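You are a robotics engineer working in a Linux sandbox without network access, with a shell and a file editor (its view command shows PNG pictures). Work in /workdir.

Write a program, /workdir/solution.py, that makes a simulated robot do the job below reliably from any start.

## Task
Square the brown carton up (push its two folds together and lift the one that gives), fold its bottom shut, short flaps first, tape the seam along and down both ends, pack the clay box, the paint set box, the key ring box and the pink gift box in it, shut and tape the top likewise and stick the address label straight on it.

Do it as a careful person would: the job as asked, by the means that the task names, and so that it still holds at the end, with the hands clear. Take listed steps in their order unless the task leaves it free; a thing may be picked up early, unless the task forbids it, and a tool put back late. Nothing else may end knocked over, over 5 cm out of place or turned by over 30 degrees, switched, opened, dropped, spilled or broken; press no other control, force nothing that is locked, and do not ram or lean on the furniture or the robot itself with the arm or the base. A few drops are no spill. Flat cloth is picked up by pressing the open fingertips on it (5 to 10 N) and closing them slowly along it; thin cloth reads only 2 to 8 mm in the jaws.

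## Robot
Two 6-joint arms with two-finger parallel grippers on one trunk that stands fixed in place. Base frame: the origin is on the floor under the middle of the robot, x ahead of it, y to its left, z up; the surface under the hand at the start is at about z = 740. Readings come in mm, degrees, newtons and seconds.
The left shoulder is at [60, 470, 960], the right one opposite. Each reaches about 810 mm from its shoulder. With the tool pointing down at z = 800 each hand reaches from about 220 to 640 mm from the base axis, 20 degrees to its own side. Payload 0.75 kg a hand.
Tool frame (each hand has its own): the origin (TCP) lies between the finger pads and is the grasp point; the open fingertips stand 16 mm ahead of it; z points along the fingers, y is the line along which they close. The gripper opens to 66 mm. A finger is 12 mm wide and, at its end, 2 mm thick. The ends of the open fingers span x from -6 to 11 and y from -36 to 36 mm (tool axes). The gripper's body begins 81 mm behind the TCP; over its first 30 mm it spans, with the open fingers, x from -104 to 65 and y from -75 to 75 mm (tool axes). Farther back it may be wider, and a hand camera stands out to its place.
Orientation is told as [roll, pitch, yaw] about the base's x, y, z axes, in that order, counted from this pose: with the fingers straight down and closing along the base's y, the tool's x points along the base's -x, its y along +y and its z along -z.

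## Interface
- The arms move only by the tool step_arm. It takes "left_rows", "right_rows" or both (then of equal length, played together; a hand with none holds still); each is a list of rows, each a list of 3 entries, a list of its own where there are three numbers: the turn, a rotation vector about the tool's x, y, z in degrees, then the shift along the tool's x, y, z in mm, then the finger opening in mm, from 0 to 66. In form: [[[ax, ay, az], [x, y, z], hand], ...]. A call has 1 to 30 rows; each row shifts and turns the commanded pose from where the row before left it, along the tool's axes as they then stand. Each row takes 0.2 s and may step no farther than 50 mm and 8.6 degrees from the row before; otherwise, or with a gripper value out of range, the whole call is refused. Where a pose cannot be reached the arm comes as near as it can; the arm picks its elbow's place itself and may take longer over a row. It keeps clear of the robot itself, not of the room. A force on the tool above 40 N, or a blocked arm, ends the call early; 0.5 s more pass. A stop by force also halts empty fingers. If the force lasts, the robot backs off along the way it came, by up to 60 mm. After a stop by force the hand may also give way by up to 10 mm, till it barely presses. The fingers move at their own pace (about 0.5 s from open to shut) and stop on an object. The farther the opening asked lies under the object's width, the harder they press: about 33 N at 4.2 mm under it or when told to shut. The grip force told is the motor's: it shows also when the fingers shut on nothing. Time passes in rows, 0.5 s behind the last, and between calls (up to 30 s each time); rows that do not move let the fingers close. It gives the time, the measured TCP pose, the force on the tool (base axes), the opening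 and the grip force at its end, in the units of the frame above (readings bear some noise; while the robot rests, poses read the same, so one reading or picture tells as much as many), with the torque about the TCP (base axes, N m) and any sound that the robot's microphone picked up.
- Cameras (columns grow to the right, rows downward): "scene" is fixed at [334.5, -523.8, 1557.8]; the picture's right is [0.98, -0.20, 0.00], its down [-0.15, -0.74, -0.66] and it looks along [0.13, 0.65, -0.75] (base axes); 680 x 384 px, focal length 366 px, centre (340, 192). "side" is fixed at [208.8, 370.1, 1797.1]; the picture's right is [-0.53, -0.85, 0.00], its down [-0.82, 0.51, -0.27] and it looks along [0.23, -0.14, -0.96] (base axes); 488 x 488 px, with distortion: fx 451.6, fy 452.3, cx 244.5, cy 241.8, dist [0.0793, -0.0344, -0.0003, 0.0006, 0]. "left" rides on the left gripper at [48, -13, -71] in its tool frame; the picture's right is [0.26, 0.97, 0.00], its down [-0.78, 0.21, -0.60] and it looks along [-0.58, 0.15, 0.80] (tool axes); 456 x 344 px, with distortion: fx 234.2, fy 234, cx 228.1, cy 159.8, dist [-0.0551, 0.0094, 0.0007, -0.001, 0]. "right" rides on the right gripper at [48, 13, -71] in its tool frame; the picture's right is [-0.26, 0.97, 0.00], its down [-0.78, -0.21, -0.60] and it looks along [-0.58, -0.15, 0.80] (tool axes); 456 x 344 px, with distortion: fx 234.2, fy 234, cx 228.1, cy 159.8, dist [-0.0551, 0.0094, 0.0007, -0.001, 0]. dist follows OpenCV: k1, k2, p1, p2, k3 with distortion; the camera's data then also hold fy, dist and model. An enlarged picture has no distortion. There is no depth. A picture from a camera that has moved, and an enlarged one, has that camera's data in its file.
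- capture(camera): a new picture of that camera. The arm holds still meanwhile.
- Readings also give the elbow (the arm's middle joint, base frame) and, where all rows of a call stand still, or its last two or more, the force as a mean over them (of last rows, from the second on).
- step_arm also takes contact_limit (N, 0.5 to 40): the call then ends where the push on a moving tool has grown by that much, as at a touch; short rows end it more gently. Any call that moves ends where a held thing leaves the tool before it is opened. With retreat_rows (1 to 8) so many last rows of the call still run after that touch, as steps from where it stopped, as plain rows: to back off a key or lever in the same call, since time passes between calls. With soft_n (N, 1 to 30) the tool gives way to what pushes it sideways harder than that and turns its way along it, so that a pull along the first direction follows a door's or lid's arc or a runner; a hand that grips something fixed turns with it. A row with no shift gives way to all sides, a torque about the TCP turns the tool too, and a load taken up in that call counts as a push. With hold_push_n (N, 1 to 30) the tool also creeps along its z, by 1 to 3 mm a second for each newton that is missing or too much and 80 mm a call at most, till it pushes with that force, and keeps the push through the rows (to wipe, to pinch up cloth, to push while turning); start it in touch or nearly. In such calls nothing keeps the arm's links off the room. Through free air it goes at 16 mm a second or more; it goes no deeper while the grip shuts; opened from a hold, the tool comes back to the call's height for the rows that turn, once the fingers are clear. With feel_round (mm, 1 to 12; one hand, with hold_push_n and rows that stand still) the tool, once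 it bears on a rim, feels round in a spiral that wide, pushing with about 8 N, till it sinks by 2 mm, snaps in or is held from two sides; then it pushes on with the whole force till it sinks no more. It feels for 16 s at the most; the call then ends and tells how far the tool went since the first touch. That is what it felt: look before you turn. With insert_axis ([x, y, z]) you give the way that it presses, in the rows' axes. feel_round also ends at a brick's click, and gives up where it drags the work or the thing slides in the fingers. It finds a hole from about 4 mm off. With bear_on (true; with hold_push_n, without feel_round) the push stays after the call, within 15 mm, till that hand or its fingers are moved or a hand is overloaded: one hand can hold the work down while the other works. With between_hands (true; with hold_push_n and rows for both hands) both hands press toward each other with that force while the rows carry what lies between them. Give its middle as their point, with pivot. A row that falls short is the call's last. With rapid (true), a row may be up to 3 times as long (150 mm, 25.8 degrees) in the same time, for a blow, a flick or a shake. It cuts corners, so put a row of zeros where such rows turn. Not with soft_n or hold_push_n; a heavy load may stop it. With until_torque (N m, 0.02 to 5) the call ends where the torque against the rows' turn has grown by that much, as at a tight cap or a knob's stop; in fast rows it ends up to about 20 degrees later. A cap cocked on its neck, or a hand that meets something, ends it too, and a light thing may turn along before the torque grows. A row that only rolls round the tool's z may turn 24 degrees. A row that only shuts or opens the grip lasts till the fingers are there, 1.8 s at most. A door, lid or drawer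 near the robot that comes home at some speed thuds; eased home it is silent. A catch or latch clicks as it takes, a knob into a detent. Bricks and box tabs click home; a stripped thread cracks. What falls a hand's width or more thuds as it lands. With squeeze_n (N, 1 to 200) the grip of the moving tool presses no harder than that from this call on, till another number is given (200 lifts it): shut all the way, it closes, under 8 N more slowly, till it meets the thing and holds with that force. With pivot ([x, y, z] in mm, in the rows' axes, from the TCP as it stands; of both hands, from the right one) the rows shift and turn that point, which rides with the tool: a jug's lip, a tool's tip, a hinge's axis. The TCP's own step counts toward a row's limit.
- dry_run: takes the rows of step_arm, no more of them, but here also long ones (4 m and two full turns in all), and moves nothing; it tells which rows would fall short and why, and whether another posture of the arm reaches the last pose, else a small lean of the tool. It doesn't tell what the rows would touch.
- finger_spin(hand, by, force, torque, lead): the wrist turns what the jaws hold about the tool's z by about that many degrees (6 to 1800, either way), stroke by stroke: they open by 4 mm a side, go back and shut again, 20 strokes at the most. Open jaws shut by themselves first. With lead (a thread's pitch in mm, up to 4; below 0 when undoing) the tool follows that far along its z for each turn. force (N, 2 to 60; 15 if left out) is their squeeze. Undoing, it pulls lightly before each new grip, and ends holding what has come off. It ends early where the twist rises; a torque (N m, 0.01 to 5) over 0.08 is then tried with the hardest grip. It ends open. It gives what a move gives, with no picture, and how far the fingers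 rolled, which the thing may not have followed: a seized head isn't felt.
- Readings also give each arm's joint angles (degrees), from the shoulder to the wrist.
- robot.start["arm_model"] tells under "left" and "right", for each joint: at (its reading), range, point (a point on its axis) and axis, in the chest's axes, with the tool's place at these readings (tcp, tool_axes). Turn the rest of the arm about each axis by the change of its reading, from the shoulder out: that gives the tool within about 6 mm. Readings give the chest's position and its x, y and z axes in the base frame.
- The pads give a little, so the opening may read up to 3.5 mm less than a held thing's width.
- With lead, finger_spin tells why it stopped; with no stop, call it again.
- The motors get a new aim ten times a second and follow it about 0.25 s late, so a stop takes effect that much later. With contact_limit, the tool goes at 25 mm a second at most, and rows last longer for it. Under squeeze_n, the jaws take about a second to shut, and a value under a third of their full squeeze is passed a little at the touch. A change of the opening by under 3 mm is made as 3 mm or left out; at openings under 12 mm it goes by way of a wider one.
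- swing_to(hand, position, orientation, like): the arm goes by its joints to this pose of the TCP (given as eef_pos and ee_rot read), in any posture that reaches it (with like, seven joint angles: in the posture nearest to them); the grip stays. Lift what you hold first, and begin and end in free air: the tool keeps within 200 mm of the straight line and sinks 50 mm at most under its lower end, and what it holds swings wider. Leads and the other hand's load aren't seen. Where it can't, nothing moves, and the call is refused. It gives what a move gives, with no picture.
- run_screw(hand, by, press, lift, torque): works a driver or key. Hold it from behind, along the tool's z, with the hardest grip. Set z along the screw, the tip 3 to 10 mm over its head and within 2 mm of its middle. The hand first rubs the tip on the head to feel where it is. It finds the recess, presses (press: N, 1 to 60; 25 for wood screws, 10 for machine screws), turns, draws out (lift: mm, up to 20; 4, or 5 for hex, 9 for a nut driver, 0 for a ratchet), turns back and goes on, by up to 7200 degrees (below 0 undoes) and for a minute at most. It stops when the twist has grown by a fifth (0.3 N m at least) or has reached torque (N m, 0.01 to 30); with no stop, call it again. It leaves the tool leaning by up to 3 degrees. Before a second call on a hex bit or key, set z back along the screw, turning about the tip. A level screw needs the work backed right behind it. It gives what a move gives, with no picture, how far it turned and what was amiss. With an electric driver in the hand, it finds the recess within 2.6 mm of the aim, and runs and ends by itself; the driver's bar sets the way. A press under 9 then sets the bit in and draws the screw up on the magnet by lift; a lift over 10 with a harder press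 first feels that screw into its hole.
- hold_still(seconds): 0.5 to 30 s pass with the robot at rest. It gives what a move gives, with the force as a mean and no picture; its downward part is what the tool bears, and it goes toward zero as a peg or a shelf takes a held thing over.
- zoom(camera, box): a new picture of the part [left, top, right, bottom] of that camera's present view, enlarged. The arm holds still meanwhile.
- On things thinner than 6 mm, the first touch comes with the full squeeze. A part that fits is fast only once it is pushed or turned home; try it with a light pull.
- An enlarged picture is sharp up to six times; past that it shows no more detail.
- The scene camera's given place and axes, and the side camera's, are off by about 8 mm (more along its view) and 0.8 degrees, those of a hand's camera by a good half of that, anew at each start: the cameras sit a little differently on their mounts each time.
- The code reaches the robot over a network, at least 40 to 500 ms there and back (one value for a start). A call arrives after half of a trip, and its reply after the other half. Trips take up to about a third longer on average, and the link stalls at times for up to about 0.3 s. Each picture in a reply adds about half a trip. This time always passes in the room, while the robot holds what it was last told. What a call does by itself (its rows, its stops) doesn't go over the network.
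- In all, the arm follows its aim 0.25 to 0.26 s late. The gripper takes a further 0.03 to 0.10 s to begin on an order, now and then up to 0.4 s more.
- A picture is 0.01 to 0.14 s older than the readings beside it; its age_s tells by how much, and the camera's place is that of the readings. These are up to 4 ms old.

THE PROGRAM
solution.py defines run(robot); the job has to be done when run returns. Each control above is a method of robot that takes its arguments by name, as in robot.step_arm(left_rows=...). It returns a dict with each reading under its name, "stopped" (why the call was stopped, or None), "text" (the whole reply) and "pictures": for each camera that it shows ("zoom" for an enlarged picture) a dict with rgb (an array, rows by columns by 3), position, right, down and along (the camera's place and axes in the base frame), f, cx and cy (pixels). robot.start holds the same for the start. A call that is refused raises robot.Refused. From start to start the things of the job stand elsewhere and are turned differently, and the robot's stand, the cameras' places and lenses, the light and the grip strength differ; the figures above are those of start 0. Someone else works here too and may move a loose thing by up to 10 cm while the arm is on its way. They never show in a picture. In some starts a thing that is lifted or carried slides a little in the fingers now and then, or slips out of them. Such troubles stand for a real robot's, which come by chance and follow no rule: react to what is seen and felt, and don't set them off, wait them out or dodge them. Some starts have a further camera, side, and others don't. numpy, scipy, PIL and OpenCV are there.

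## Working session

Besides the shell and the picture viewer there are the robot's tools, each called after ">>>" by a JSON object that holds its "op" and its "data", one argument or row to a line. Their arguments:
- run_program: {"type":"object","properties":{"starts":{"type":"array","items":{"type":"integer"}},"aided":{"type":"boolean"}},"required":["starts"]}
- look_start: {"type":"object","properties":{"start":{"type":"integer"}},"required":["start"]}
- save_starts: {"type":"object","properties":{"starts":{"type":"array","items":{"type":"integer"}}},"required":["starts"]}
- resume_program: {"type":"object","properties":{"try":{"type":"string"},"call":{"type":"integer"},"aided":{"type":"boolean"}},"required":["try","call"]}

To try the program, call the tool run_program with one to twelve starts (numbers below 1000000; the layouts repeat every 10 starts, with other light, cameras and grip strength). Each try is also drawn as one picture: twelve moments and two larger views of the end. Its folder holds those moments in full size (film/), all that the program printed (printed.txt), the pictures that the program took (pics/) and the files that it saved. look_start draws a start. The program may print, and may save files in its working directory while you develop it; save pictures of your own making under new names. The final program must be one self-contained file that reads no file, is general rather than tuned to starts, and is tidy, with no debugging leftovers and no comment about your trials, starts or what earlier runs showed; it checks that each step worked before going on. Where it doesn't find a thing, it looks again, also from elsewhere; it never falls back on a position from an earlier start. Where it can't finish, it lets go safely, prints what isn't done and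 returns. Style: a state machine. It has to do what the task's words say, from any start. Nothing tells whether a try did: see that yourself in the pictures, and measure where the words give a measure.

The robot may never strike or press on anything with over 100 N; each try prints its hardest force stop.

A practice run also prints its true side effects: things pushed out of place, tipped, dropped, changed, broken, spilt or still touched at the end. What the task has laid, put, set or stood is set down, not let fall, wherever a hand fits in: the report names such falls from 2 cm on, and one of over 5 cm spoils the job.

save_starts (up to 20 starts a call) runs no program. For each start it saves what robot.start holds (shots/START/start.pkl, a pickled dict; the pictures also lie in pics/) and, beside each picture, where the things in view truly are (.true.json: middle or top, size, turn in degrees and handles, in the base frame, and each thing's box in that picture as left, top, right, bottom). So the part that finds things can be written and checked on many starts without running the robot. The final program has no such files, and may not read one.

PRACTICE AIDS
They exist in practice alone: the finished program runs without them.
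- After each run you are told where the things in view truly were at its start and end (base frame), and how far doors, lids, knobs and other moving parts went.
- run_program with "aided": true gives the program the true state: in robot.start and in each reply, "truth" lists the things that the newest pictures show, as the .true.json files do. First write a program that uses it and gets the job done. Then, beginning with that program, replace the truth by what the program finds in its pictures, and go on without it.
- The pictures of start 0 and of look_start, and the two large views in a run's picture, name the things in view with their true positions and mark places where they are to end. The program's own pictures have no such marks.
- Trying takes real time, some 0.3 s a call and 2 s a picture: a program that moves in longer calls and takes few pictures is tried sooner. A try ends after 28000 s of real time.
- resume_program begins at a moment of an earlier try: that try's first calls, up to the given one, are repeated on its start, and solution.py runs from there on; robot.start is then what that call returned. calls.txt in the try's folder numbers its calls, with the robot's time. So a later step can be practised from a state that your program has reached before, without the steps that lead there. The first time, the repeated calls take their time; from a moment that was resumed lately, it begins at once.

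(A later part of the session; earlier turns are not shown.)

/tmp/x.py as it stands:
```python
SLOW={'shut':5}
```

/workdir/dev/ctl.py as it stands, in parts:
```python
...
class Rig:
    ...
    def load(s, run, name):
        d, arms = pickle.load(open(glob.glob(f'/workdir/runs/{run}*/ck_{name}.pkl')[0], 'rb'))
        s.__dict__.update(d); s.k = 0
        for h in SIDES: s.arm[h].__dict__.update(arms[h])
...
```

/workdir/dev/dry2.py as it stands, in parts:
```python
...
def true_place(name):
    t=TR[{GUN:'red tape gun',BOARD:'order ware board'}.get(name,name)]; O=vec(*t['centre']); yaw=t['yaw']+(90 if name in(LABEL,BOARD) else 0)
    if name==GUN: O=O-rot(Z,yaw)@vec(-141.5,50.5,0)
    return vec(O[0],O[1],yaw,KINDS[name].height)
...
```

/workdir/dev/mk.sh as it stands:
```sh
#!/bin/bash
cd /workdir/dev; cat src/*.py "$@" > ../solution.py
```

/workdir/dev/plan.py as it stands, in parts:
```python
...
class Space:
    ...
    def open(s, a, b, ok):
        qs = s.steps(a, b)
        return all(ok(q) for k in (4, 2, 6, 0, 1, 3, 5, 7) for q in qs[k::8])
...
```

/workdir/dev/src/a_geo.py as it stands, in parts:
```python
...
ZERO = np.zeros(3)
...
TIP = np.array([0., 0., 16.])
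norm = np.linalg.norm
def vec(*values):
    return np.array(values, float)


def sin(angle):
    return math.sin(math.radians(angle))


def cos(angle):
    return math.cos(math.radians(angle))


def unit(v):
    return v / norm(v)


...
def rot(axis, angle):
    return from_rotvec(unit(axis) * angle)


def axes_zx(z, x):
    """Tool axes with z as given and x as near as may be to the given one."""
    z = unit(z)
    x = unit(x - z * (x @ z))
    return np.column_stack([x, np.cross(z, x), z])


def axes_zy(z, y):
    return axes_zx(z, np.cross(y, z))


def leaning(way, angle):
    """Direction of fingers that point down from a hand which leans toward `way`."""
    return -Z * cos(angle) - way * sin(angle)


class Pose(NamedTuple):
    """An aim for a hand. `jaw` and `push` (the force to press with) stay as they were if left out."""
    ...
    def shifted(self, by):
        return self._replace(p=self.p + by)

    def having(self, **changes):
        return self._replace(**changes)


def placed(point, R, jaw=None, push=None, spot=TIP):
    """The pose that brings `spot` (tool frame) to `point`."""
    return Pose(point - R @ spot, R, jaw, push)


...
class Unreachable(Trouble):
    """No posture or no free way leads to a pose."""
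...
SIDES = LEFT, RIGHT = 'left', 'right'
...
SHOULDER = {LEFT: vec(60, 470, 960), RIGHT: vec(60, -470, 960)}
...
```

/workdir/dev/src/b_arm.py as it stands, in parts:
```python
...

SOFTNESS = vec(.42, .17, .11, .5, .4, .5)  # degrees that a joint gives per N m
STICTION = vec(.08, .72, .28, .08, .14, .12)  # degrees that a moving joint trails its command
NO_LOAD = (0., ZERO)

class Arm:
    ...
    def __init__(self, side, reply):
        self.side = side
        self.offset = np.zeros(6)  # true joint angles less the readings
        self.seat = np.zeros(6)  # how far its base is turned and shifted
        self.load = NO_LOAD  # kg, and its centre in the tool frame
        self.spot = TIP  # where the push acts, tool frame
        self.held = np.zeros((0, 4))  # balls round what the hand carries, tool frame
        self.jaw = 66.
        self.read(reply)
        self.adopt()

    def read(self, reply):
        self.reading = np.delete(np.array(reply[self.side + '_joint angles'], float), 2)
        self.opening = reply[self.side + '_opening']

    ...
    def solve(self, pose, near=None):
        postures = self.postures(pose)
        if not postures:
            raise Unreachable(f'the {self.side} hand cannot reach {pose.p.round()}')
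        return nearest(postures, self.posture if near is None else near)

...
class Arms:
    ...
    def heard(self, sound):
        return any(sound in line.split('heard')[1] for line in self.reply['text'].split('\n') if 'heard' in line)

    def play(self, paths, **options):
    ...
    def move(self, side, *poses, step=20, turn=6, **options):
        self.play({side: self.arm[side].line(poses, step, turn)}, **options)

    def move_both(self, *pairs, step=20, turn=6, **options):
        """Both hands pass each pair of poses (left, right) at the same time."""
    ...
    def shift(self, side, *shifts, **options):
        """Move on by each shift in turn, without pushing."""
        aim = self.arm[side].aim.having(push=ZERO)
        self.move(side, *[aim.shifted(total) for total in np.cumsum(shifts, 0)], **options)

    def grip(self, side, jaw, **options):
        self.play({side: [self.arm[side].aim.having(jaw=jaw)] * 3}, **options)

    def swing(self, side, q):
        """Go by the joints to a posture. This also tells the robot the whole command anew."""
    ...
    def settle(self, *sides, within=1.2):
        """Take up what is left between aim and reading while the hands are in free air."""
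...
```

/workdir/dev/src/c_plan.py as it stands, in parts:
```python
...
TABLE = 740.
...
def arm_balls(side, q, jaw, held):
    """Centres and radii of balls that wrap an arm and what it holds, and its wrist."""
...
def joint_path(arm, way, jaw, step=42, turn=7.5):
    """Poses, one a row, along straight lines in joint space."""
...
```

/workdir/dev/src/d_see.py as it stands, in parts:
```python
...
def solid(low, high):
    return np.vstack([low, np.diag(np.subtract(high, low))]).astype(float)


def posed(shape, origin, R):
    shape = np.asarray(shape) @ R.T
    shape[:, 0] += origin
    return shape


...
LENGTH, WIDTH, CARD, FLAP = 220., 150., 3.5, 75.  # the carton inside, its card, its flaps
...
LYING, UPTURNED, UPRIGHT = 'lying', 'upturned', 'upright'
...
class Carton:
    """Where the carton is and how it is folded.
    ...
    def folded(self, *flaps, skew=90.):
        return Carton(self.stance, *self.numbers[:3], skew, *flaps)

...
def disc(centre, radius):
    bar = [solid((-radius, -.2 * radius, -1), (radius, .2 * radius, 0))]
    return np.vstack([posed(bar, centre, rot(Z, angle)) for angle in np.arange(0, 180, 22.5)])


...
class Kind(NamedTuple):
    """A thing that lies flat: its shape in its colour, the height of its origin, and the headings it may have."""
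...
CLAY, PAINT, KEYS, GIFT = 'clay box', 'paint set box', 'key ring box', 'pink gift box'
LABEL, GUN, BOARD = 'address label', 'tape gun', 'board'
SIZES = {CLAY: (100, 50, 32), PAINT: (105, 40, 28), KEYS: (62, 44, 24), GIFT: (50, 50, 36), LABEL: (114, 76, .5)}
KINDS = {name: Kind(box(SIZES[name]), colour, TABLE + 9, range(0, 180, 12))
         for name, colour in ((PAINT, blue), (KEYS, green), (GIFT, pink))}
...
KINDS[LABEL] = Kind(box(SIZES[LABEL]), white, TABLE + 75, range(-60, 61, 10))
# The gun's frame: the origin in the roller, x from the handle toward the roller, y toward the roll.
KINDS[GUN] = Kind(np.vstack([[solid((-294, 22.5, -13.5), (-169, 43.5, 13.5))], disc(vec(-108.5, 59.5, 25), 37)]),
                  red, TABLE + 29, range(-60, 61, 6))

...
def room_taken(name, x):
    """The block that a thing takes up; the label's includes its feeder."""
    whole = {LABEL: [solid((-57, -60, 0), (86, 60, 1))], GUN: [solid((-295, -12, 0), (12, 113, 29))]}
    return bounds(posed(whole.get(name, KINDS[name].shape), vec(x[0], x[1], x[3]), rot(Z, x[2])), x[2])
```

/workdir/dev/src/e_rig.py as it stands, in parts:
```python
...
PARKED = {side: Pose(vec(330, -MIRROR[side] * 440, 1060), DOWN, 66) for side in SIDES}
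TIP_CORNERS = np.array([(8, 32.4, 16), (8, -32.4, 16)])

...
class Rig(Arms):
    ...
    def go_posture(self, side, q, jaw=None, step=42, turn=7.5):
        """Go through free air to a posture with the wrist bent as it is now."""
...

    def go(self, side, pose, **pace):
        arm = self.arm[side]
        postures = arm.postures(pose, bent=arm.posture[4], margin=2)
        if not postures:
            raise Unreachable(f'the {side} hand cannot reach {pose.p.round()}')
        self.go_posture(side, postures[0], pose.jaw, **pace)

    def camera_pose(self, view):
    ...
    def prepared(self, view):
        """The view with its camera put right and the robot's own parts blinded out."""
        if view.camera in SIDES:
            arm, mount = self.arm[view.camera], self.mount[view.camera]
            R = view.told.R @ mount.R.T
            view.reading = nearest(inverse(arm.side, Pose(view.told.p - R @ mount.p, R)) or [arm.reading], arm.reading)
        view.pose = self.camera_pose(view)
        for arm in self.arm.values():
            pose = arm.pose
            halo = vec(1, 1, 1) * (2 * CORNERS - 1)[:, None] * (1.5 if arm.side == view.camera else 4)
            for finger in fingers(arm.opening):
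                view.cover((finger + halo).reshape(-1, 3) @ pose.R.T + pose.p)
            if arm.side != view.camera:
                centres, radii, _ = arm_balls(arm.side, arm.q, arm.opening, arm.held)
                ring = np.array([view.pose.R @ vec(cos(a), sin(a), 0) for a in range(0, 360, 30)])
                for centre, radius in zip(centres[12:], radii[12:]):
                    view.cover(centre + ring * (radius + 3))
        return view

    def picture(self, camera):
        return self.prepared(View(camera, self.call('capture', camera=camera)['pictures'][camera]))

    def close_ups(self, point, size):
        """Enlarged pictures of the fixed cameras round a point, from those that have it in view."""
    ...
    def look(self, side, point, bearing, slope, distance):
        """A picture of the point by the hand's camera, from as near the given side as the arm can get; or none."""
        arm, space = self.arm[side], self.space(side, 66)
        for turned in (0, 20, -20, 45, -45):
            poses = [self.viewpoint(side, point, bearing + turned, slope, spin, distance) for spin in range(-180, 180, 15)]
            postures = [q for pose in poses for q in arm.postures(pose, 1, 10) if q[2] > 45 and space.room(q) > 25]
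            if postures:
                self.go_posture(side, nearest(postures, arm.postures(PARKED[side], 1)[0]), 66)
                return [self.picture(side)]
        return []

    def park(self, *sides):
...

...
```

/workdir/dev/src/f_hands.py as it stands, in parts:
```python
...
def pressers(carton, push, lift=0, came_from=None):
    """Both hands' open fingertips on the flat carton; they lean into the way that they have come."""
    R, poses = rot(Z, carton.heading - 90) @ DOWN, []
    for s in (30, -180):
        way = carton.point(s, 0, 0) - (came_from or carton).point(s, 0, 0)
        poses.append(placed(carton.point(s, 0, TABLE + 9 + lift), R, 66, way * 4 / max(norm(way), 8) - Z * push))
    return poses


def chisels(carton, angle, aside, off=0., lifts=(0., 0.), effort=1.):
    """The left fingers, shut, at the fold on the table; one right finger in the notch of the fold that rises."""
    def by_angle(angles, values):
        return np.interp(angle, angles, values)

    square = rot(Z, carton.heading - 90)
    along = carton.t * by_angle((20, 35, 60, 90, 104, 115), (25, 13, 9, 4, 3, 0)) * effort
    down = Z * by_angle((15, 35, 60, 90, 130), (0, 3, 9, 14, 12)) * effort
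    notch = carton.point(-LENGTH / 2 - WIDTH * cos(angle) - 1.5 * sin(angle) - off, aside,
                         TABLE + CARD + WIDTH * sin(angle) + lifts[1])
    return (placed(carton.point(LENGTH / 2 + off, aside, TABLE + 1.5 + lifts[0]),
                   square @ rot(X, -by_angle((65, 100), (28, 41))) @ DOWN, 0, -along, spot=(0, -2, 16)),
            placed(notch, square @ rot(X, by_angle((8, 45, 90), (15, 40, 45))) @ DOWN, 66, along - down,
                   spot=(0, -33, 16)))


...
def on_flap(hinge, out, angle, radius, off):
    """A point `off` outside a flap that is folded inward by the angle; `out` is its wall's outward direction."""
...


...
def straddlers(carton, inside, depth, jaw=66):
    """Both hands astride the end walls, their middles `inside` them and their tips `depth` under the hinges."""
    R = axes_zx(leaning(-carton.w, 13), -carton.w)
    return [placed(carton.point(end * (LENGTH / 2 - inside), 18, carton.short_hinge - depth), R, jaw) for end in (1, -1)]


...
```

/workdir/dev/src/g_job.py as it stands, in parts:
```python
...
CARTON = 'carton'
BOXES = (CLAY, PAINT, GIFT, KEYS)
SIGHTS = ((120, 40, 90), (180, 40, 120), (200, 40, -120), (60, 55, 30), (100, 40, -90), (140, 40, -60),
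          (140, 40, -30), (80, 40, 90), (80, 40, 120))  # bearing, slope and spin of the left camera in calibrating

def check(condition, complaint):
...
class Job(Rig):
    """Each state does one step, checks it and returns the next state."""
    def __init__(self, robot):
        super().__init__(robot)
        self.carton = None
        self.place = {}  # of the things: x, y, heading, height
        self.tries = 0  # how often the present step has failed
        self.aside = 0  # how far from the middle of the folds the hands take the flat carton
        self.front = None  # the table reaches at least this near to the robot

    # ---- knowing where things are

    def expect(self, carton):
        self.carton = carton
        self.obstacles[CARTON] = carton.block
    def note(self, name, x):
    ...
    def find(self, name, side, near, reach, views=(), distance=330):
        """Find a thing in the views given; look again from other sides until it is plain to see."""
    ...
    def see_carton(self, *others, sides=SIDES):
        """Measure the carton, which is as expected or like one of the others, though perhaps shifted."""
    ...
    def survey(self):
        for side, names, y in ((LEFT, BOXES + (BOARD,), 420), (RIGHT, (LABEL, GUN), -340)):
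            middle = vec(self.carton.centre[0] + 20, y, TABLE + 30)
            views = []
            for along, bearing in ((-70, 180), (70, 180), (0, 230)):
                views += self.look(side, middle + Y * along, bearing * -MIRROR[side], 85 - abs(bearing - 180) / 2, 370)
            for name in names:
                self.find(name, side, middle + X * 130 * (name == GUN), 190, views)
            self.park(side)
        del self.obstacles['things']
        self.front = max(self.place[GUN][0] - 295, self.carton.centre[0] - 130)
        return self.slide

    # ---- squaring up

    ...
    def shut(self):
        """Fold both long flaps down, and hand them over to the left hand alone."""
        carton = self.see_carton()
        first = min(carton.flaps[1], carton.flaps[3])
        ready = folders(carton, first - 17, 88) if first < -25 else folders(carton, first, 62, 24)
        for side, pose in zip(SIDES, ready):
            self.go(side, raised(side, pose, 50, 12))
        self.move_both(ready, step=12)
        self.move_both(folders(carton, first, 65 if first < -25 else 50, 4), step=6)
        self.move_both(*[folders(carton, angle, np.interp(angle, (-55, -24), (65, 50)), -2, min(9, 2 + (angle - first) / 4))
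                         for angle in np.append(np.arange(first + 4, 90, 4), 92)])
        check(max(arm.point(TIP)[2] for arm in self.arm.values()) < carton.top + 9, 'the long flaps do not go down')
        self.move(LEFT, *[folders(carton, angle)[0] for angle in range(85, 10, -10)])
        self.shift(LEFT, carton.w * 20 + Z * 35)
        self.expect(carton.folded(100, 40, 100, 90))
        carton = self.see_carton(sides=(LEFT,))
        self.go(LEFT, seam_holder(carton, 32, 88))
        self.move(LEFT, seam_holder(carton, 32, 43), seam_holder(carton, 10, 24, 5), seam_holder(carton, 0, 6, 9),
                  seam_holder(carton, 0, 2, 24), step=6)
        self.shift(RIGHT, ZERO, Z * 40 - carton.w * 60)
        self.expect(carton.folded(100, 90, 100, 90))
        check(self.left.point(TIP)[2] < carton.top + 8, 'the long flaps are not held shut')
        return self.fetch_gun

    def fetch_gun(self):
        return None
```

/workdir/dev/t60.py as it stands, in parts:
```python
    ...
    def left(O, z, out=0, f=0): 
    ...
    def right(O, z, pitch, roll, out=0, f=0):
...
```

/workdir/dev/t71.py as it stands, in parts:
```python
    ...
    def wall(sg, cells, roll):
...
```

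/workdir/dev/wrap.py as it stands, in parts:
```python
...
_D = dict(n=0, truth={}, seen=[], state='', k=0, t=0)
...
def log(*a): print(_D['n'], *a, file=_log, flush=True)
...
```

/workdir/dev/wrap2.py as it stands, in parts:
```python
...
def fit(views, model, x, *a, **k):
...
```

View /workdir/pics/m.png

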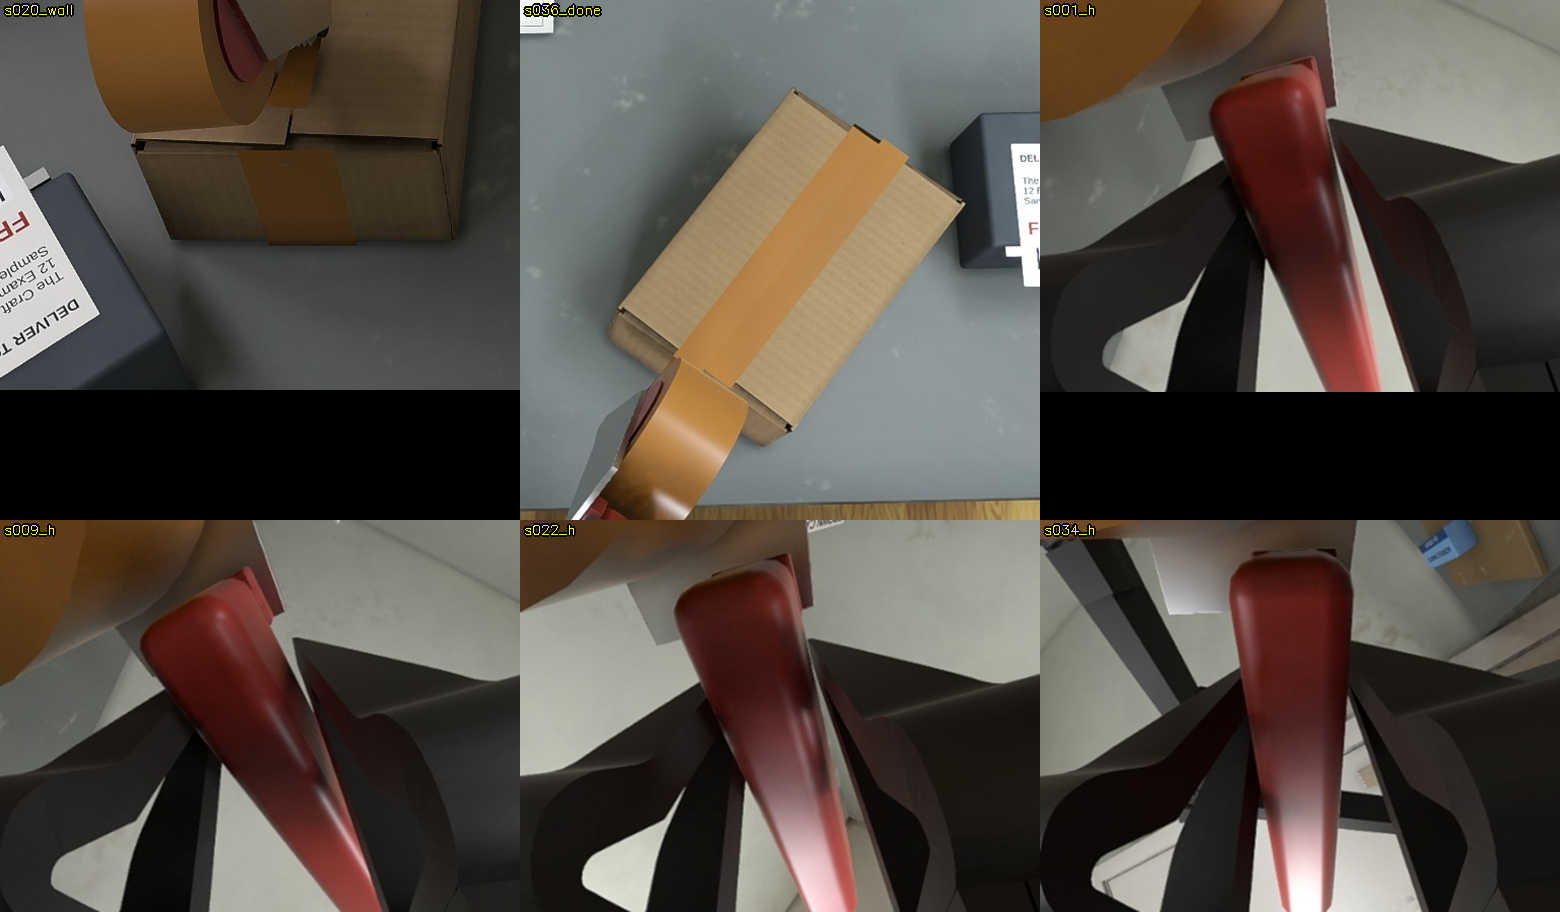

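```bash
cd /workdir/dev/src; python3 - <<'EOF'
import re
def sub(f,a,b,n=1):
    s=open(f).read(); assert a in s,(f,a); open(f,'w').write(s.replace(a,b) if n==0 else s.replace(a,b,n))
sub('b_arm.py','vec(.42, .17, .11, .5, .4, .5)','vec(.75, .17, .11, .5, .4, .5)')
sub('f_hands.py','(25, 13, 9, 4, 3, 0)','(17, 9, 6, 2.5, 2, 0)')
sub('f_hands.py','way * 4 / max','way * 3 / max')
sub('g_job.py','min(9, 2 + (angle - first) / 4)','min(9, 2 + (angle - first) / 3.5)')
# gun frame on the handle
sub('d_see.py','''# The gun's frame: the origin in the roller, x from the handle toward the roller, y toward the roll.
KINDS[GUN] = Kind(np.vstack([[solid((-294, 22.5, -13.5), (-169, 43.5, 13.5))], disc(vec(-108.5, 59.5, 25), 37)]),
                  red, TABLE + 29, range(-60, 61, 6))''','''# The gun's frame: the origin in the handle where it is gripped, x toward the roller, y toward the roll.
KINDS[GUN] = Kind(np.vstack([[solid((-100, -11, -13.5), (25, 10, 13.5))], disc(vec(85.5, 26, 25), 37)]),
                  red, TABLE + 29, range(-60, 61, 6))''')
sub('d_see.py','GUN: [solid((-295, -12, 0), (12, 113, 29))]','GUN: [solid((-101, -46, 0), (206, 80, 29))]')
sub('g_job.py',"self.find(name, side, middle + X * 130 * (name == GUN), 190, views)","self.find(name, side, middle - X * 60 * (name == GUN), 190, views)")
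sub('g_job.py','self.place[GUN][0] - 295','self.place[GUN][0] - 101')
sub('e_rig.py','arm_balls(arm.side, arm.q, arm.opening, arm.held)','arm_balls(arm.side, arm.q, arm.opening, EMPTY)')
sub('b_arm.py','NO_LOAD = (0., ZERO)','NO_LOAD, EMPTY = (0., ZERO), np.zeros((0, 4))')
sub('b_arm.py','self.held = np.zeros((0, 4))  #','self.held = EMPTY  #')
sub('e_rig.py','''    def go(self, side, pose, **pace):
        arm = self.arm[side]
        postures = arm.postures(pose, bent=arm.posture[4], margin=2)
        if not postures:
            raise Unreachable(f'the {side} hand cannot reach {pose.p.round()}')
        self.go_posture(side, postures[0], pose.jaw, **pace)
''','''    def bend_wrist(self, side, bent, **pace):
        """Have the wrist bent down (1) or up (-1). It swings through its stretched posture high over the table."""
        if self.arm[side].posture[4] * bent < 0:
            self.go_posture(side, GATES[-bent], **pace)
            self.swing(side, GATES[bent])

    def go(self, side, pose, bent=1):
        postures = self.arm[side].postures(pose, bent, margin=2)
        if not postures:
            raise Unreachable(f'the {side} hand cannot reach {pose.p.round()}')
        self.bend_wrist(side, bent)
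        self.go_posture(side, postures[0], pose.jaw)
''')
sub('e_rig.py','TIP_CORNERS =','GATES = {1: vec(28, 0, 84, 30, 15, -30), -1: vec(28, 0, 104, -20, -15, 20)}\nTIP_CORNERS =')
sub('e_rig.py','''            if postures:
                self.go_posture(side, nearest''','''            if postures:
                self.bend_wrist(side, 1)
                self.go_posture(side, nearest''')
open('f_hands.py','a').write('''
def top_holder(carton, height, push=0):
    """The shut left fingers on the middle of the taped carton, from behind, clear of the gun."""
    way = rot(Z, -66) @ carton.t
    return placed(carton.point(-5, 15, carton.top + height), axes_zx(leaning(way, 42), way), 0, -Z * push)


def flippers(carton, z, turn, pitch, off=0, push=0):
    """The shut left fingers as a pivot on the back wall; the open right ones on the front wall turn the carton."""
    w = carton.w
    R = rot(w, turn - 160) @ axes_zx(w, -Z)
    return (placed(carton.point(0, 82.5 + off, z), axes_zx(-w - .75 * carton.t - .6 * Z, -Z), 0, -w * push),
            placed(carton.point(0, -78.5 - off - 6 * sin(pitch), z), R @ rot(Y, -pitch * np.sign(R[2, 0])), 66, w * push))


def spreaders(carton, angle, radius=52, push=0):
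    """Both hands' open fingertips on the inside of the long flaps."""
    return [placed(on_flap(carton.point(0, 75 * side, carton.long_hinge), out, angle, radius, -7),
                   axes_zx(leaning(out, np.interp(angle, (-60, 0), (30, 22))), -carton.w), 66,
                   push * (out * cos(angle) + Z * sin(angle)))
            for side in (1, -1) for out in [carton.w * side]]


# ------------------------------------------------------------------------------------- the tape gun and the label

ROLLER, NIP = vec(194, -33.5, 0), vec(0, 0, 8)  # in the gun's frame; where its handle lies between the pads
GUN_BALLS = np.array([(194, -28, 0, 36), (159, -18, 0, 38), (84, 25, 0, 66), (14, 0, 0, 30), (-86, 0, 0, 24)], float)
GUN_MASS, GUN_CENTRE = .66, vec(74, 16.5, -3)
GUN_UP = vec(5, 10, 80, 84, 60, -95)  # a posture on the way to the gates in which the gun keeps hanging


class Grasp(NamedTuple):
    """How the gun sits in the hand: turned about the pads' axis, slid along and into the jaws, and prising them open."""
    slant: float = 86.
    slid: float = 0.
    deep: float = -15.
    give: float = 0.

    @property
    def gun(self):
        R = rot(Y, self.slant) @ np.column_stack([Z, -Y, X]) @ rot(Z, self.give)
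        return Pose(NIP - R @ vec(self.slid, 0, self.deep), R)

    def point(self, in_gun):
        return self.gun.p + in_gun @ self.gun.R.T

    def hand(self, roller, R, push=ZERO):
        """The hand's pose for the gun's roller at a point, with the gun's axes R."""
        return placed(roller, R @ self.gun.R.T, 0, push, spot=self.point(ROLLER))


def propping(place, yaw, grasp, lift):
    """The gun is too long to be lifted level, so it is reared up with its roller on the table until it hangs."""
    stages = np.array([(0, 0, yaw, 0, 0), (16, -3, -21, -21, -30), (37, 16, -24, -37, -35), (53, 41, -32, -51, -33),
                       (73, 62, -33, -65, -36)])
    start, path = vec(*place[:2], TABLE) + rot(Z, yaw) @ ROLLER, []
    for stage in np.linspace(0, 4, 21):
        pitch, roll, turn, dx, dy = (np.interp(stage, range(5), column) for column in stages.T)
        R = rot(Z, turn) @ rot(Y, pitch) @ rot(X, roll)
        lowest = np.append(-12.5 * unit(R[2, :2] - (1e-3, 0)), -29)
        path.append(grasp.hand(start + vec(dx, dy, lift * min(1, 3 * stage) - R[2] @ lowest), R))
    return path


def taping(carton, grasp, s, height, lean, push=ZERO, yaw=0, roll=0):
    """The roller in line with the seam, `height` over the top; the gun leans toward the left end."""
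    R = rot(carton.t, roll) @ rot(Z, yaw) @ axes_zx(-carton.w, leaning(carton.t, lean))
    return grasp.hand(carton.point(s, 0, carton.top + height), R, push)


def label_holder(edge, heading, slope, jaw):
    """The right fingers round the end of a label that leaves its edge with this heading and slopes down."""
    R = rot(Z, heading) @ rot(Y, slope)
    return placed(edge + R @ vec(11, -8, 0), axes_zy(R @ rot(Z, 30) @ X, R @ Z), jaw)

''')
s=open('g_job.py').read()
i=s.index('    def fetch_gun(self):')
s=s[:i]+'''    # ---- taping

    def hold_gun(self, grasp):
        self.grasp, arm = grasp, self.right
        arm.spot, arm.load = grasp.point(ROLLER), (GUN_MASS, grasp.point(GUN_CENTRE))
        arm.held = np.column_stack([grasp.point(GUN_BALLS[:, :3]), GUN_BALLS[:, 3]])

    def roll(self, *stops, step=6, turn=2.5):
        self.move(RIGHT, *[taping(self.carton, self.grasp, *stop) for stop in stops], step=step, turn=turn)
        check(16 < self.right.opening < 32, 'the tape gun has left the hand')

    def roller_height(self):
        return self.right.point(self.right.spot)[2] - self.carton.top

    def see_grasp(self):
        """Measure how the gun sits in the hand."""
        hand = self.right.pose
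        views = [self.picture(RIGHT), self.picture(LEFT)] + self.close_ups(self.right.point(self.right.load[1]), 420)

        def model(x):
            gun = Grasp(*x).gun
            return posed(KINDS[GUN].shape, hand.p + hand.R @ gun.p, hand.R @ gun.R)

        result = fit(views, model, self.grasp, (6, 8, 3, 1), red, (14, 9, 5, 3, 3), step=4)
        self.hold_gun(Grasp(*result.x[:3]))
        self.snug = self.right.opening

    def gun_yaw(self, place):
        """The heading nearest to the gun's with which the wrist can take it."""
        for yaw in np.arange(place[2], place[2] - 25, -1):
            if self.right.postures(propping(place, yaw, Grasp(), 0)[0], 1, 4):
                return yaw
        raise Unreachable('the hand cannot turn to the tape gun')

    def fetch_gun(self):
        self.find(GUN, RIGHT, self.place[GUN], 130)
        place = self.place[GUN]
        path = propping(place, self.gun_yaw(place), Grasp(), -1)
        self.go(RIGHT, path[0].shifted(Z * 70).having(jaw=50))
        self.move(RIGHT, path[0].having(jaw=50), step=8)
        self.settle(RIGHT)
        self.grip(RIGHT, 0)
        check(18 < self.right.opening < 25, 'the handle is not between the fingers')
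        del self.obstacles[GUN]
        self.right.load = (.4, NIP)
        self.move(RIGHT, *path[1:], step=12)
        self.hold_gun(Grasp())
        self.shift(RIGHT, Z * 60, step=12)
        self.play({RIGHT: joint_path(self.right, [self.right.posture, GUN_UP, GATES[1]], 0, 30, 5)})
        self.swing(RIGHT, GATES[-1])
        return self.tape_first_end

    def carry_gun(self, *stop):
        q = self.right.solve(taping(self.carton, self.grasp, *stop), GATES[-1])
        self.play({RIGHT: joint_path(self.right, [self.right.posture, q], 0, 30, 5)})

    def press_wall(self, end, stops, roll):
        """Roll the tape on to an end wall. The gun gives way in the jaws meanwhile, which their opening tells."""
        sag = 4

        def press(s, height, lean, push, **pace):
            self.roll((s * end, height + sag, lean * end, -self.carton.t * end * push, 3 * end, roll), **pace)
            self.hold_gun(self.grasp._replace(give=-end * 4.3 * max(0, self.right.opening - self.snug)))
            return self.heard('rip')

        press(142, *stops[0], 0, step=8)
        press(128, *stops[0], 0, step=3)
        push, rips = 2.5, 0
        for height, lean in stops:
            for _ in range(8):
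                ripped = press(125, height, lean, push, step=3, turn=1.5)
                miss = self.roller_height() - height
                sag -= .5 * miss
                rips += ripped
                if abs(miss) < 6 and (ripped or rips and push > 8):
                    break
                push = min(push + 1.5, 10)
        press(125, *stops[-1], 1.5, step=3)
        press(138, *stops[-1], 0, step=3)
        check(rips, 'no tape came off on an end wall')

    def tape_first_end(self):
        self.carry_gun(-160, 40, -20)
        self.see_grasp()
        self.press_wall(-1, ((-38, 55), (-27, 60), (-14, 64)), -2)
        self.hold_gun(self.grasp._replace(give=0))
        self.roll((-140, 14, -50, ZERO, 0, -6), (-135, 32, -25, ZERO, 0, -10), (-110, 34, 0, ZERO, 0, -10))
        return self.tape_seam

    def tape_seam(self):
        carton = self.carton
        self.see_grasp()
        self.roll((-97, 22, 0), (-97, 11, 0, -Z * 10), step=3)
        height = self.roller_height()
        for s in range(-82, 111, 16):
            if s == -2:
                self.shift(LEFT, ZERO, Z * 40, Z * 20 + carton.w * 170)
            self.roll((s, height, max(0, s / 4), -Z * 12))
        self.roll(*[(105, height, 48 - 2 * push, -Z * push) for push in np.arange(9.5, 4, -.7)])
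        self.go(LEFT, top_holder(carton, 35).shifted(carton.w * 40))
        self.move(LEFT, top_holder(carton, 8))
        self.move(LEFT, top_holder(carton, 2, 24), step=5)
        self.roll((104, 30, 45), (140, 30, 60, ZERO, 3))
        return self.tape_last_end

    def tape_last_end(self):
        self.press_wall(1, ((-14, 68), (-27, 63), (-39, 58)), 3)
        self.roll((144, 0, 54, ZERO, 4), (190, 45, 42, ZERO, 6, -5), step=8)
        self.shift(LEFT, ZERO, Z * 50)
        self.park(LEFT)
        self.hold_gun(self.grasp._replace(give=0))
        self.roll((60, 90, 10), step=20, turn=4)
        return self.return_gun

    def return_gun(self):
        arm, home = self.right, self.home
        self.see_grasp()
        path = propping(home, self.gun_yaw(home), self.grasp, 1)[::-1]
        self.play({RIGHT: joint_path(arm, [arm.posture, GATES[-1]], 0, 30, 5)})
        self.swing(RIGHT, GATES[1])
        above = arm.solve(path[0].shifted(Z * 60), GUN_UP)
        self.play({RIGHT: joint_path(arm, [arm.posture, GUN_UP, above], 0, 30, 5)})
        self.move(RIGHT, path[0], step=10)
        arm.load, arm.held, arm.spot = (.4, NIP), EMPTY, TIP
        self.move(RIGHT, *path[1:], step=12)
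        arm.load = NO_LOAD
        self.grip(RIGHT, 50)
        self.shift(RIGHT, Z * 80)
        self.note(GUN, home)
        self.find(GUN, RIGHT, home, 130)
        return self.flip if self.carton.stance == UPTURNED else self.fetch_label

    # ---- packing

    def flip(self):
        """Turn the carton over between the hands, in the air."""
        carton = self.see_carton()
        place = Carton(UPTURNED, max(400, self.front + 90), 32, carton.heading)
        low = TABLE + 77

        def hands(at, z, turn, pitch, off=0, push=8):
            return flippers(at, z, turn, pitch, off, push)

        for side, pose, bent in zip(SIDES, hands(carton, 870, 0, 25, 45, 0), (1, -1)):
            self.go(side, pose, bent)
        self.move_both(hands(carton, 842, 0, 25, 25, 0), hands(carton, 842, 0, 25, 3, 0), step=6)
        self.move_both(hands(carton, 842, 0, 25, 0, 4), hands(carton, 842, 0, 25), step=2)
        self.move_both(hands(carton, 870, 0, 20), hands(place, 925, 0, 0), step=10, turn=3)
        self.move_both(*[hands(place, 925, turn, 0) for turn in (45, 90, 135, 180)], turn=5)
        self.move_both(hands(place, 890, 180, 15), hands(place, low + 13, 180, 27), step=10, turn=3)
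        self.move_both(hands(place, low, 180, 27), step=3)
        self.move_both(hands(place, low, 180, 27, 2, 0), hands(place, low + 13, 180, 27, 30, 0), step=5)
        self.move_both(hands(place, low + 80, 180, 20, 60, 0))
        self.expect(Carton(UPRIGHT, *place.numbers[:3]))
        return self.spread

    def spread(self):
        """Bend the long flaps outward, to make room for the hand."""
        carton = self.see_carton(self.carton.folded(0, -55, 0, -55))
        if max(carton.flaps[1], carton.flaps[3]) < -40:
            return self.pack
        for side, pose in zip(SIDES, spreaders(carton, 9, 105)):
            self.go(side, pose)
        self.move_both(spreaders(carton, 16, 60), step=12)
        self.move_both(*[spreaders(carton, angle, 52, np.clip(1 - angle / 4, 0, 7)) for angle in range(5, -121, -5)])
        self.move_both(*[spreaders(carton, angle) for angle in range(-110, -30, 10)])
        self.move_both([arm.aim.shifted(Z * 60) for arm in self.arm.values()])
        self.expect(carton.folded(0, -55, 0, -55))
        return self.spread

    def pack(self):
        """Put the next box in the carton: the two long ones on its floor, the two small ones on those."""
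        name = next((name for name in BOXES if name not in self.packed), None)
        if name is None:
            return self.true_up
        self.park(RIGHT)
        self.find(name, LEFT, self.place[name], 130)
        carton, (x, y, yaw, base), (_, width, height) = self.carton, self.place[name], SIZES[name]
        top = vec(x, y, TABLE + 9 + height + 1)
        way = rot(Z, yaw) @ X
        way *= np.sign(way @ (SHOULDER[LEFT] - top + Y * 100))
        pick = Pose(top, axes_zx(leaning(way, 12), way), 66)
        self.go(LEFT, pick.shifted(Z * 60))
        self.move(LEFT, pick.shifted(Z * 26), step=10)
        self.picture(LEFT)
        self.move(LEFT, pick, step=6)
        self.settle(LEFT)
        self.grip(LEFT, 0)
        check(abs(self.left.opening - width + 1.5) < 5, f'the {name} is not between the fingers')
        del self.obstacles[name]
        self.shift(LEFT, Z * 60)
        self.left.held = np.array([(x, 0, 18, 34) for x in (-30, 0, 30)], float)
        aside, floor, tilt = SLOTS[name]
        put = Pose(carton.point(0, aside - .3 * tilt, TABLE + floor + height + 5 + .4 * abs(tilt)),
                   rot(carton.t, -tilt) @ axes_zx(leaning(carton.t, 12), carton.t), 0)
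        self.go(LEFT, put.shifted(Z * (985 - put.p[2])))
        self.move(LEFT, put.shifted(Z * 25))
        self.move(LEFT, put, step=5)
        check(self.left.opening > 20, f'the {name} has left the hand')
        self.grip(LEFT, width + 8)
        self.left.held = EMPTY
        self.shift(LEFT, Z * 30 - carton.w * tilt / 2, Z * (930 - put.p[2]), step=12)
        self.packed.append(name)
        self.see_carton(sides=(LEFT,))
        return self.pack

    # ---- the label

    def fetch_label(self):
        carton = self.see_carton()
        self.find(LABEL, RIGHT, self.place[LABEL], 130)
        x, y, yaw, _ = self.place[LABEL]
        way = rot(Z, yaw) @ X
        pinch = label_holder(vec(x, y, KINDS[LABEL].height + 4) - way * 57, yaw, 27, 26)
        self.go(RIGHT, pinch.shifted(Z * 40 - way * 45), -1)
        self.move(RIGHT, pinch.shifted(-way * 30), step=10)
        self.settle(RIGHT)
        self.move(RIGHT, pinch, step=5)
        self.settle(RIGHT)
        self.grip(RIGHT, 0)
        self.shift(RIGHT, Z * 12 - way * 5, Z * 23 - way * 7, step=4)
        self.shift(RIGHT, Z * 25 - way * 18, Z * 50, step=6)
        return self.lay_label

    def lay_label(self):
        carton = self.carton

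        def hand(s, height, jaw=0):
            return label_holder(carton.point(s, -28, carton.top + height), carton.heading - 179, 24, jaw)

        self.move(RIGHT, hand(36, 110))
        self.move(RIGHT, hand(36, 85), hand(36, 70), step=6)
        self.settle(RIGHT)
        self.picture(RIGHT)
        self.close_ups(carton.point(0, -28, carton.top + 30), 300)
        self.move(RIGHT, hand(38, 58), hand(44, 42), hand(50, 28), hand(53, 14), step=4)
        self.move(RIGHT, *[hand(54, 14, 14)] * 2, hand(54, 15, 14))
        out = -unit(self.right.aim.R[:, 2] * (1, 1, 0))
        self.shift(RIGHT, out * 25, out * 15 + Z * 20, step=4)
        self.shift(RIGHT, out * 20 + Z * 60)
        self.park(RIGHT)
        return self.smooth_label

    def smooth_label(self):
        carton = self.see_carton()
        R = axes_zx(leaning(carton.t, 20), carton.t)
        for jaw in (50, 0):
            def hand(s, height, push=0):
                return placed(carton.point(s, -28, carton.top + height), R, jaw, -Z * push)

            self.go(LEFT, hand(-45, 40))
            self.move(LEFT, hand(-45, 6), hand(-45, 2, 8), hand(52, 2, 8), hand(52, 6), hand(52, 40), step=7)
        self.park(LEFT)
        return None

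'''
s=s.replace('''BOXES = (CLAY, PAINT, GIFT, KEYS)
''','''BOXES = (CLAY, PAINT, GIFT, KEYS)
SLOTS = {CLAY: (34, 7, 8), PAINT: (-33, 7, -8), GIFT: (34, 43, 0), KEYS: (-33, 39, 0)}  # aside, floor, the hand's tilt
''').replace('''        self.front = None  # the table reaches at least this near to the robot
''','''        self.front = None  # the table reaches at least this near to the robot
        self.home = None  # where the tape gun belongs
        self.grasp = None  # of the tape gun, while it is held
        self.snug = None  # the jaws' opening while the gun hangs straight
        self.packed = []
''').replace('''        return self.slide

    # ---- squaring up''','''        self.home = self.place[GUN]
        return self.slide

    # ---- squaring up''')
open('g_job.py','w').write(s)
sub('../dry2.py',"vec(-141.5,50.5,0)","vec(52.5,17,0)")
EOF
cd ..; cat >> wrap2.py <<'EOF'
def _true_grasp(s):
    t = _D['truth'].get('red tape gun')
    if not t or 'DRY' in os.environ: return None
    hand = s.right.pose; v = hand.R.T@(vec(*t['centre'])-vec(*t['handles'][0]))
    sl = math.degrees(math.atan2(v[0], v[2])); give = math.degrees(math.atan2(-v[1], math.hypot(v[0], v[2])))-10.25
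    G = Grasp(sl, 0, 0, give).gun.R; nip = G.T@(NIP-(hand.R.T@(vec(*t['centre'])-hand.p)-G@vec(52.5, 17, 0)))
    return vec(sl, nip[0], nip[2], give, nip[1])
_see_grasp = Job.see_grasp
def _dev_see_grasp(s):
    _see_grasp(s); t = _true_grasp(s); log('   grasp', np.array(s.grasp), 'true', t, 'o', s.right.opening, 'grip', s.reply['right_grip_force'])
    if TRUE_GRASP and t is not None: s.hold_gun(Grasp(*t[:3]))
Job.see_grasp = _dev_see_grasp
TRUE_GRASP = False
_roll = Job.roll
def _dev_roll(s, *a, **k):
    _roll(s, *a, **k); c = s.carton; r = s.right.point(s.right.spot)-c.centre
    if 'DRY' not in os.environ: log('      roller s %.0f w %.0f z %.0f' % (r@c.t, r@c.w, r[2]-c.top), 'aim', a[-1][:3], 'push %.1f' % norm(s.right.aim.push), 'give %.1f' % s.grasp.give, 'dq', s.right.q-s.right.posture, 'RIP'*s.heard('rip'))
Job.roll = _dev_roll
EOF
sed -i 's/if count\[name\] > (9 if name == .slide. else 3): break/if count[name] > (9 if name in ("slide", "pack", "true_up") else 4): break/' wrap2.py
./mk.sh wrap.py wrap2.py; for s in 9 5 8; do python3 dry2.py $s; done; tail -5 /tmp/dry/log.txt
```

```text
FAILED smooth_label Unreachable('the left hand cannot reach [433. -79. 900.]')
ended in smooth_label
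  stand_up left room 7 room0@1361 [290  56 896];
  crease right q3 26 @1405 [532 -56 910];
  fetch_gun right q5 15 @1487 [ 538 -187 1267]; joint 4 @1478 [ 402 -422  762]; room -29 tape gun@1478 [ 402 -422  770];
  tape_first_end right q5 18 @1521 [ 550 -194 1191];
  tape_seam right q5 18 @1536 [ 398   -5 1127]; other 1 @1541 [ 265  103 1031];
  tape_seam left other -6 @1539 [436 -13 865];
  tape_last_end right q5 10 @1550 [ 377   12 1206];
  return_gun right q5 10 @1557 [ 400   -7 1206]; joint 4 @1563 [ 402 -422  762];
  flip right joint 11 @1586 [341 -41 925]; room 6 room0@1584 [ 340 -135  862]; wrist 909 @1589 [342 -44 824];
  spread right q5 16 @1603 [317 -70 837];
  pack left room -16 clay box@1626 [344 476 782];
  fetch_label right room -7 address label@1656 [ 409 -266  820]; wrist 899 @1654 [ 379 -266  820];
  lay_label right room -5 room0@1677 [317 -28 870];
9 calls 398 cpu 8
FAILED spread Unreachable('the left hand cannot reach [511. 118. 962.]')
ended in spread
  slide right joint 11 @1308 [480 -80 765];
  stand_up left q3 40 @1372 [466 102 968];
  crease right q3 35 @1411 [534 -84 939];
  shut left q3 34 @1428 [ 515   38 1014];
  fetch_gun right q5 15 @1487 [ 538 -187 1267]; joint 4 @1478 [ 452 -422  762]; room -29 tape gun@1478 [ 452 -422  770];
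  tape_first_end right q5 18 @1521 [ 553 -193 1193];
  tape_seam right q5 16 @1536 [ 434  -13 1127]; other 1 @1541 [ 292  103 1104];
  tape_seam left q3 44 @1539 [479   8 956]; other -6 @1539 [463 -13 938];
  tape_last_end right q5 7 @1550 [ 404   12 1206];
  tape_last_end left q3 39 @1547 [463 -13 982];
  return_gun right q5 7 @1557 [ 424   -8 1205]; joint 4 @1563 [ 452 -422  762];
  spread left q3 29 @1602 [478  77 949]; joint 10 @1603 [524 134 837]; room -7 room1@1603 [526 137 850];
  spread right q5 18 @1603 [359 -70 837];
5 calls 198 cpu 5
FAILED smooth_label Unreachable('the left hand cannot reach [433. -79. 900.]')
ended in smooth_label
  square left room 2 clay box@1330 [386 215 755];
  square right room 7 address label@1330 [ 336 -145  772];
  stand_up left room 7 room0@1361 [290  32 896];
  crease right q3 26 @1405 [532 -56 910];
  fetch_gun right q5 15 @1487 [ 538 -187 1267]; joint 6 @1478 [ 352 -422  762]; room -29 tape gun@1478 [ 352 -422  770];
  tape_first_end right q5 18 @1521 [ 550 -194 1191];
  tape_seam right q5 18 @1536 [ 398   -5 1127]; other 1 @1541 [ 265  103 1031];
  tape_seam left other -6 @1539 [436 -13 865];
  tape_last_end right q5 10 @1550 [ 377   12 1206];
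  return_gun right q5 10 @1557 [ 400   -7 1206]; joint 6 @1563 [ 352 -422  762];
  flip right joint 11 @1586 [341 -41 925]; room 6 room0@1584 [ 340 -135  862]; wrist 909 @1589 [342 -44 824];
  spread right q5 16 @1603 [317 -70 837];
  pack left q5 19 @1624 [402 451 774]; room -16 clay box@1626 [382 293 782];
  fetch_label right room -7 address label@1656 [ 359 -266  820]; wrist 899 @1654 [ 329 -266  820];
  lay_label right room -5 room0@1677 [317 -28 870];
8 calls 398 cpu 7
398    expect upright [420. -32. 141.  90. 100.  90. 100.  90.]
398    truth 
398 FAILED smooth_label Unreachable('the left hand cannot reach [433. -79. 900.]') 
398 END 
398 END 
```

```bash
cd /workdir/dev/src; cat > /tmp/sub.py <<'EOF'
import os
os.chdir('/workdir/dev/src')
def sub(f,a,b,n=1):
    f={'a':'a_geo.py','b':'b_arm.py','c':'c_plan.py','d':'d_see.py','e':'e_rig.py','f':'f_hands.py','g':'g_job.py','z':'z_run.py'}.get(f,f)
    s=open(f).read(); assert a in s,(f,a); assert n==0 or s.count(a)==1,('many',s.count(a),a); open(f,'w').write(s.replace(a,b))
def between(f,a,b,new):
    f={'a':'a_geo.py','b':'b_arm.py','c':'c_plan.py','d':'d_see.py','e':'e_rig.py','f':'f_hands.py','g':'g_job.py','z':'z_run.py'}.get(f,f)
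    s=open(f).read(); i=s.index(a); j=s.index(b,i+1) if b else len(s); open(f,'w').write(s[:i]+new+s[j:])
EOF
cp /tmp/sub.py ../sub.py; python3 - <<'EOF'
exec(open('/workdir/dev/sub.py').read())
sub('g','max(400, self.front + 90), 32, carton.heading)','max(392, self.front + 55), 32, carton.heading)')
sub('f',"""    R = axes_zx(leaning(-carton.w, 13), -carton.w)
    return [placed(carton.point(end * (LENGTH / 2 - inside)""","""    R = axes_zx(leaning(-carton.w, 13 if carton.flaps[3] > -30 else 20), -carton.w)
    return [placed(carton.point(end * (LENGTH / 2 - inside)""")
sub('g',"""        R = axes_zx(leaning(carton.t, 20), carton.t)
        for jaw""","""        R = axes_zx(-Z, carton.t)
        for jaw""")
sub('g',"""            self.go(LEFT, hand(-45, 40))
            self.move(LEFT, hand(-45, 6), hand(-45, 2, 8), hand(52, 2, 8), hand(52, 6), hand(52, 40), step=7)
        self.park(LEFT)""","""            self.go(RIGHT, hand(-45, 40))
            self.move(RIGHT, hand(-45, 6), hand(-45, 2, 8), hand(52, 2, 8), hand(52, 6), hand(52, 40), step=7)
        self.park(RIGHT)""")
sub('g',"""        carton = self.see_carton()
        R = axes_zx(-Z""","""        carton = self.see_carton()
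        self.park(LEFT)
        R = axes_zx(-Z""")
sub('g',"- way * 57, yaw, 27, 26)","- way * 57, yaw, 30, 26)")
sub('g',"self.move(RIGHT, pinch.shifted(-way * 30), step=10)","self.move(RIGHT, pinch.shifted(Z * 10 - way * 30), step=10)")
sub('g',"self.roll((60, 90, 10), step=20, turn=4)","self.roll((150, 50, 10, ZERO, 0, -8), step=20, turn=4)")
sub('g',"self.shift(RIGHT, out * 25, out * 15 + Z * 20, step=4)","self.shift(RIGHT, out * 22 + Z * 6, out * 15 + Z * 20, step=4)")
sub('g',"hands(carton, 842, 0, 25, 25, 0), hands(carton, 842, 0, 25, 3, 0), step=6)","hands(carton, 846, 0, 28, 25, 0), hands(carton, 842, 0, 28, 3, 0), step=6)")
sub('g',"hands(carton, 842, 0, 25, 0, 4), hands(carton, 842, 0, 25), step=2)","hands(carton, 842, 0, 28, 0, 4), hands(carton, 842, 0, 28), step=2)")
EOF
cd ..; cat > dry_extra.py <<'EOF'
SKIP={'fetch_gun':(GUN,),'pack':BOXES+(BOARD,),'fetch_label':(LABEL,)}
EOF
./mk.sh wrap.py wrap2.py; for s in 9 5 8; do python3 dry2.py $s; done
```

```text
ended in smooth_label
  stand_up left room 7 room0@1361 [290  56 896];
  fetch_gun right q5 15 @1487 [ 538 -187 1267]; joint 4 @1478 [ 402 -422  762];
  tape_first_end right q5 18 @1521 [ 550 -194 1191];
  tape_seam right q5 18 @1536 [ 398   -5 1127]; other 1 @1541 [ 265  103 1031];
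  tape_seam left other -6 @1539 [436 -13 865];
  return_gun right q5 15 @1557 [ 537 -196 1188]; joint 4 @1563 [ 402 -422  762];
  flip right joint 10 @1586 [333 -41 925]; room 2 room0@1586 [333 -41 925]; wrist 909 @1589 [334 -44 824];
  spread right q5 16 @1603 [309 -70 837];
  pack left room 9 room1@1622 [559 371 812];
  fetch_label right room 0 tape gun@1656 [ 405 -266  822]; wrist 907 @1656 [ 410 -266  820];
  lay_label right room 0 room0@1677 [320 -28 876];
9 calls 404 cpu 8
ended in smooth_label
  slide right joint 11 @1308 [480 -80 765];
  stand_up left q3 40 @1372 [466 102 968];
  crease right q3 35 @1411 [534 -84 939];
  shut left q3 34 @1428 [ 515   38 1014]; room 2 room1@1422 [560  94 878];
  fetch_gun right q5 15 @1487 [ 538 -187 1267]; joint 4 @1478 [ 452 -422  762];
  tape_first_end right q5 18 @1521 [ 553 -193 1193];
  tape_seam right q5 16 @1536 [ 434  -13 1127]; other 1 @1541 [ 292  103 1031];
  tape_seam left q3 44 @1539 [479   8 956]; other -6 @1539 [463 -13 865];
  tape_last_end left q3 39 @1547 [463 -13 982];
  return_gun right q5 15 @1557 [ 537 -196 1188]; joint 4 @1563 [ 452 -422  762];
  flip right joint 11 @1586 [347 -41 925]; wrist 909 @1589 [348 -44 824];
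  spread right q5 17 @1603 [323 -71 841];
  pack left room 0 room2@1622 [461 574 808];
  fetch_label right room 0 tape gun@1656 [ 455 -266  822];
5 calls 404 cpu 8
ended in smooth_label
  square left room 2 clay box@1330 [386 215 755];
  square right room 7 address label@1330 [ 336 -145  772];
  stand_up left room 7 room0@1361 [290  32 896];
  fetch_gun right q5 15 @1487 [ 538 -187 1267]; joint 6 @1478 [ 352 -422  762];
  tape_first_end right q5 18 @1521 [ 550 -194 1191];
  tape_seam right q5 18 @1536 [ 398   -5 1127]; other 1 @1541 [ 265  103 1031];
  tape_seam left other -6 @1539 [436 -13 865];
  return_gun right q5 15 @1557 [ 537 -196 1188]; joint 6 @1563 [ 352 -422  762];
  flip right joint 10 @1586 [333 -41 925]; room 2 room0@1586 [333 -41 925]; wrist 909 @1589 [334 -44 824];
  spread right q5 16 @1603 [309 -70 837];
  pack left q5 19 @1624 [402 451 774];
  fetch_label right room 0 room0@1654 [ 322 -266  845]; wrist 907 @1656 [ 360 -266  820];
  lay_label right room 0 room0@1677 [320 -28 876];
8 calls 404 cpu 8
```

```bash
cd /workdir/dev; python3 - <<'EOF'
exec(open('/workdir/dev/sub.py').read())
sub('g',"925","938",0)
EOF
cd /workdir/dev; echo "TRUE_GRASP=True" > /tmp/x.py; ./mk.sh wrap.py wrap2.py /tmp/x.py; python3 dry2.py 9 | grep flip
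```

```text
  flip right joint 10 @1586 [333 -41 938]; wrist 909 @1589 [334 -44 824];
```

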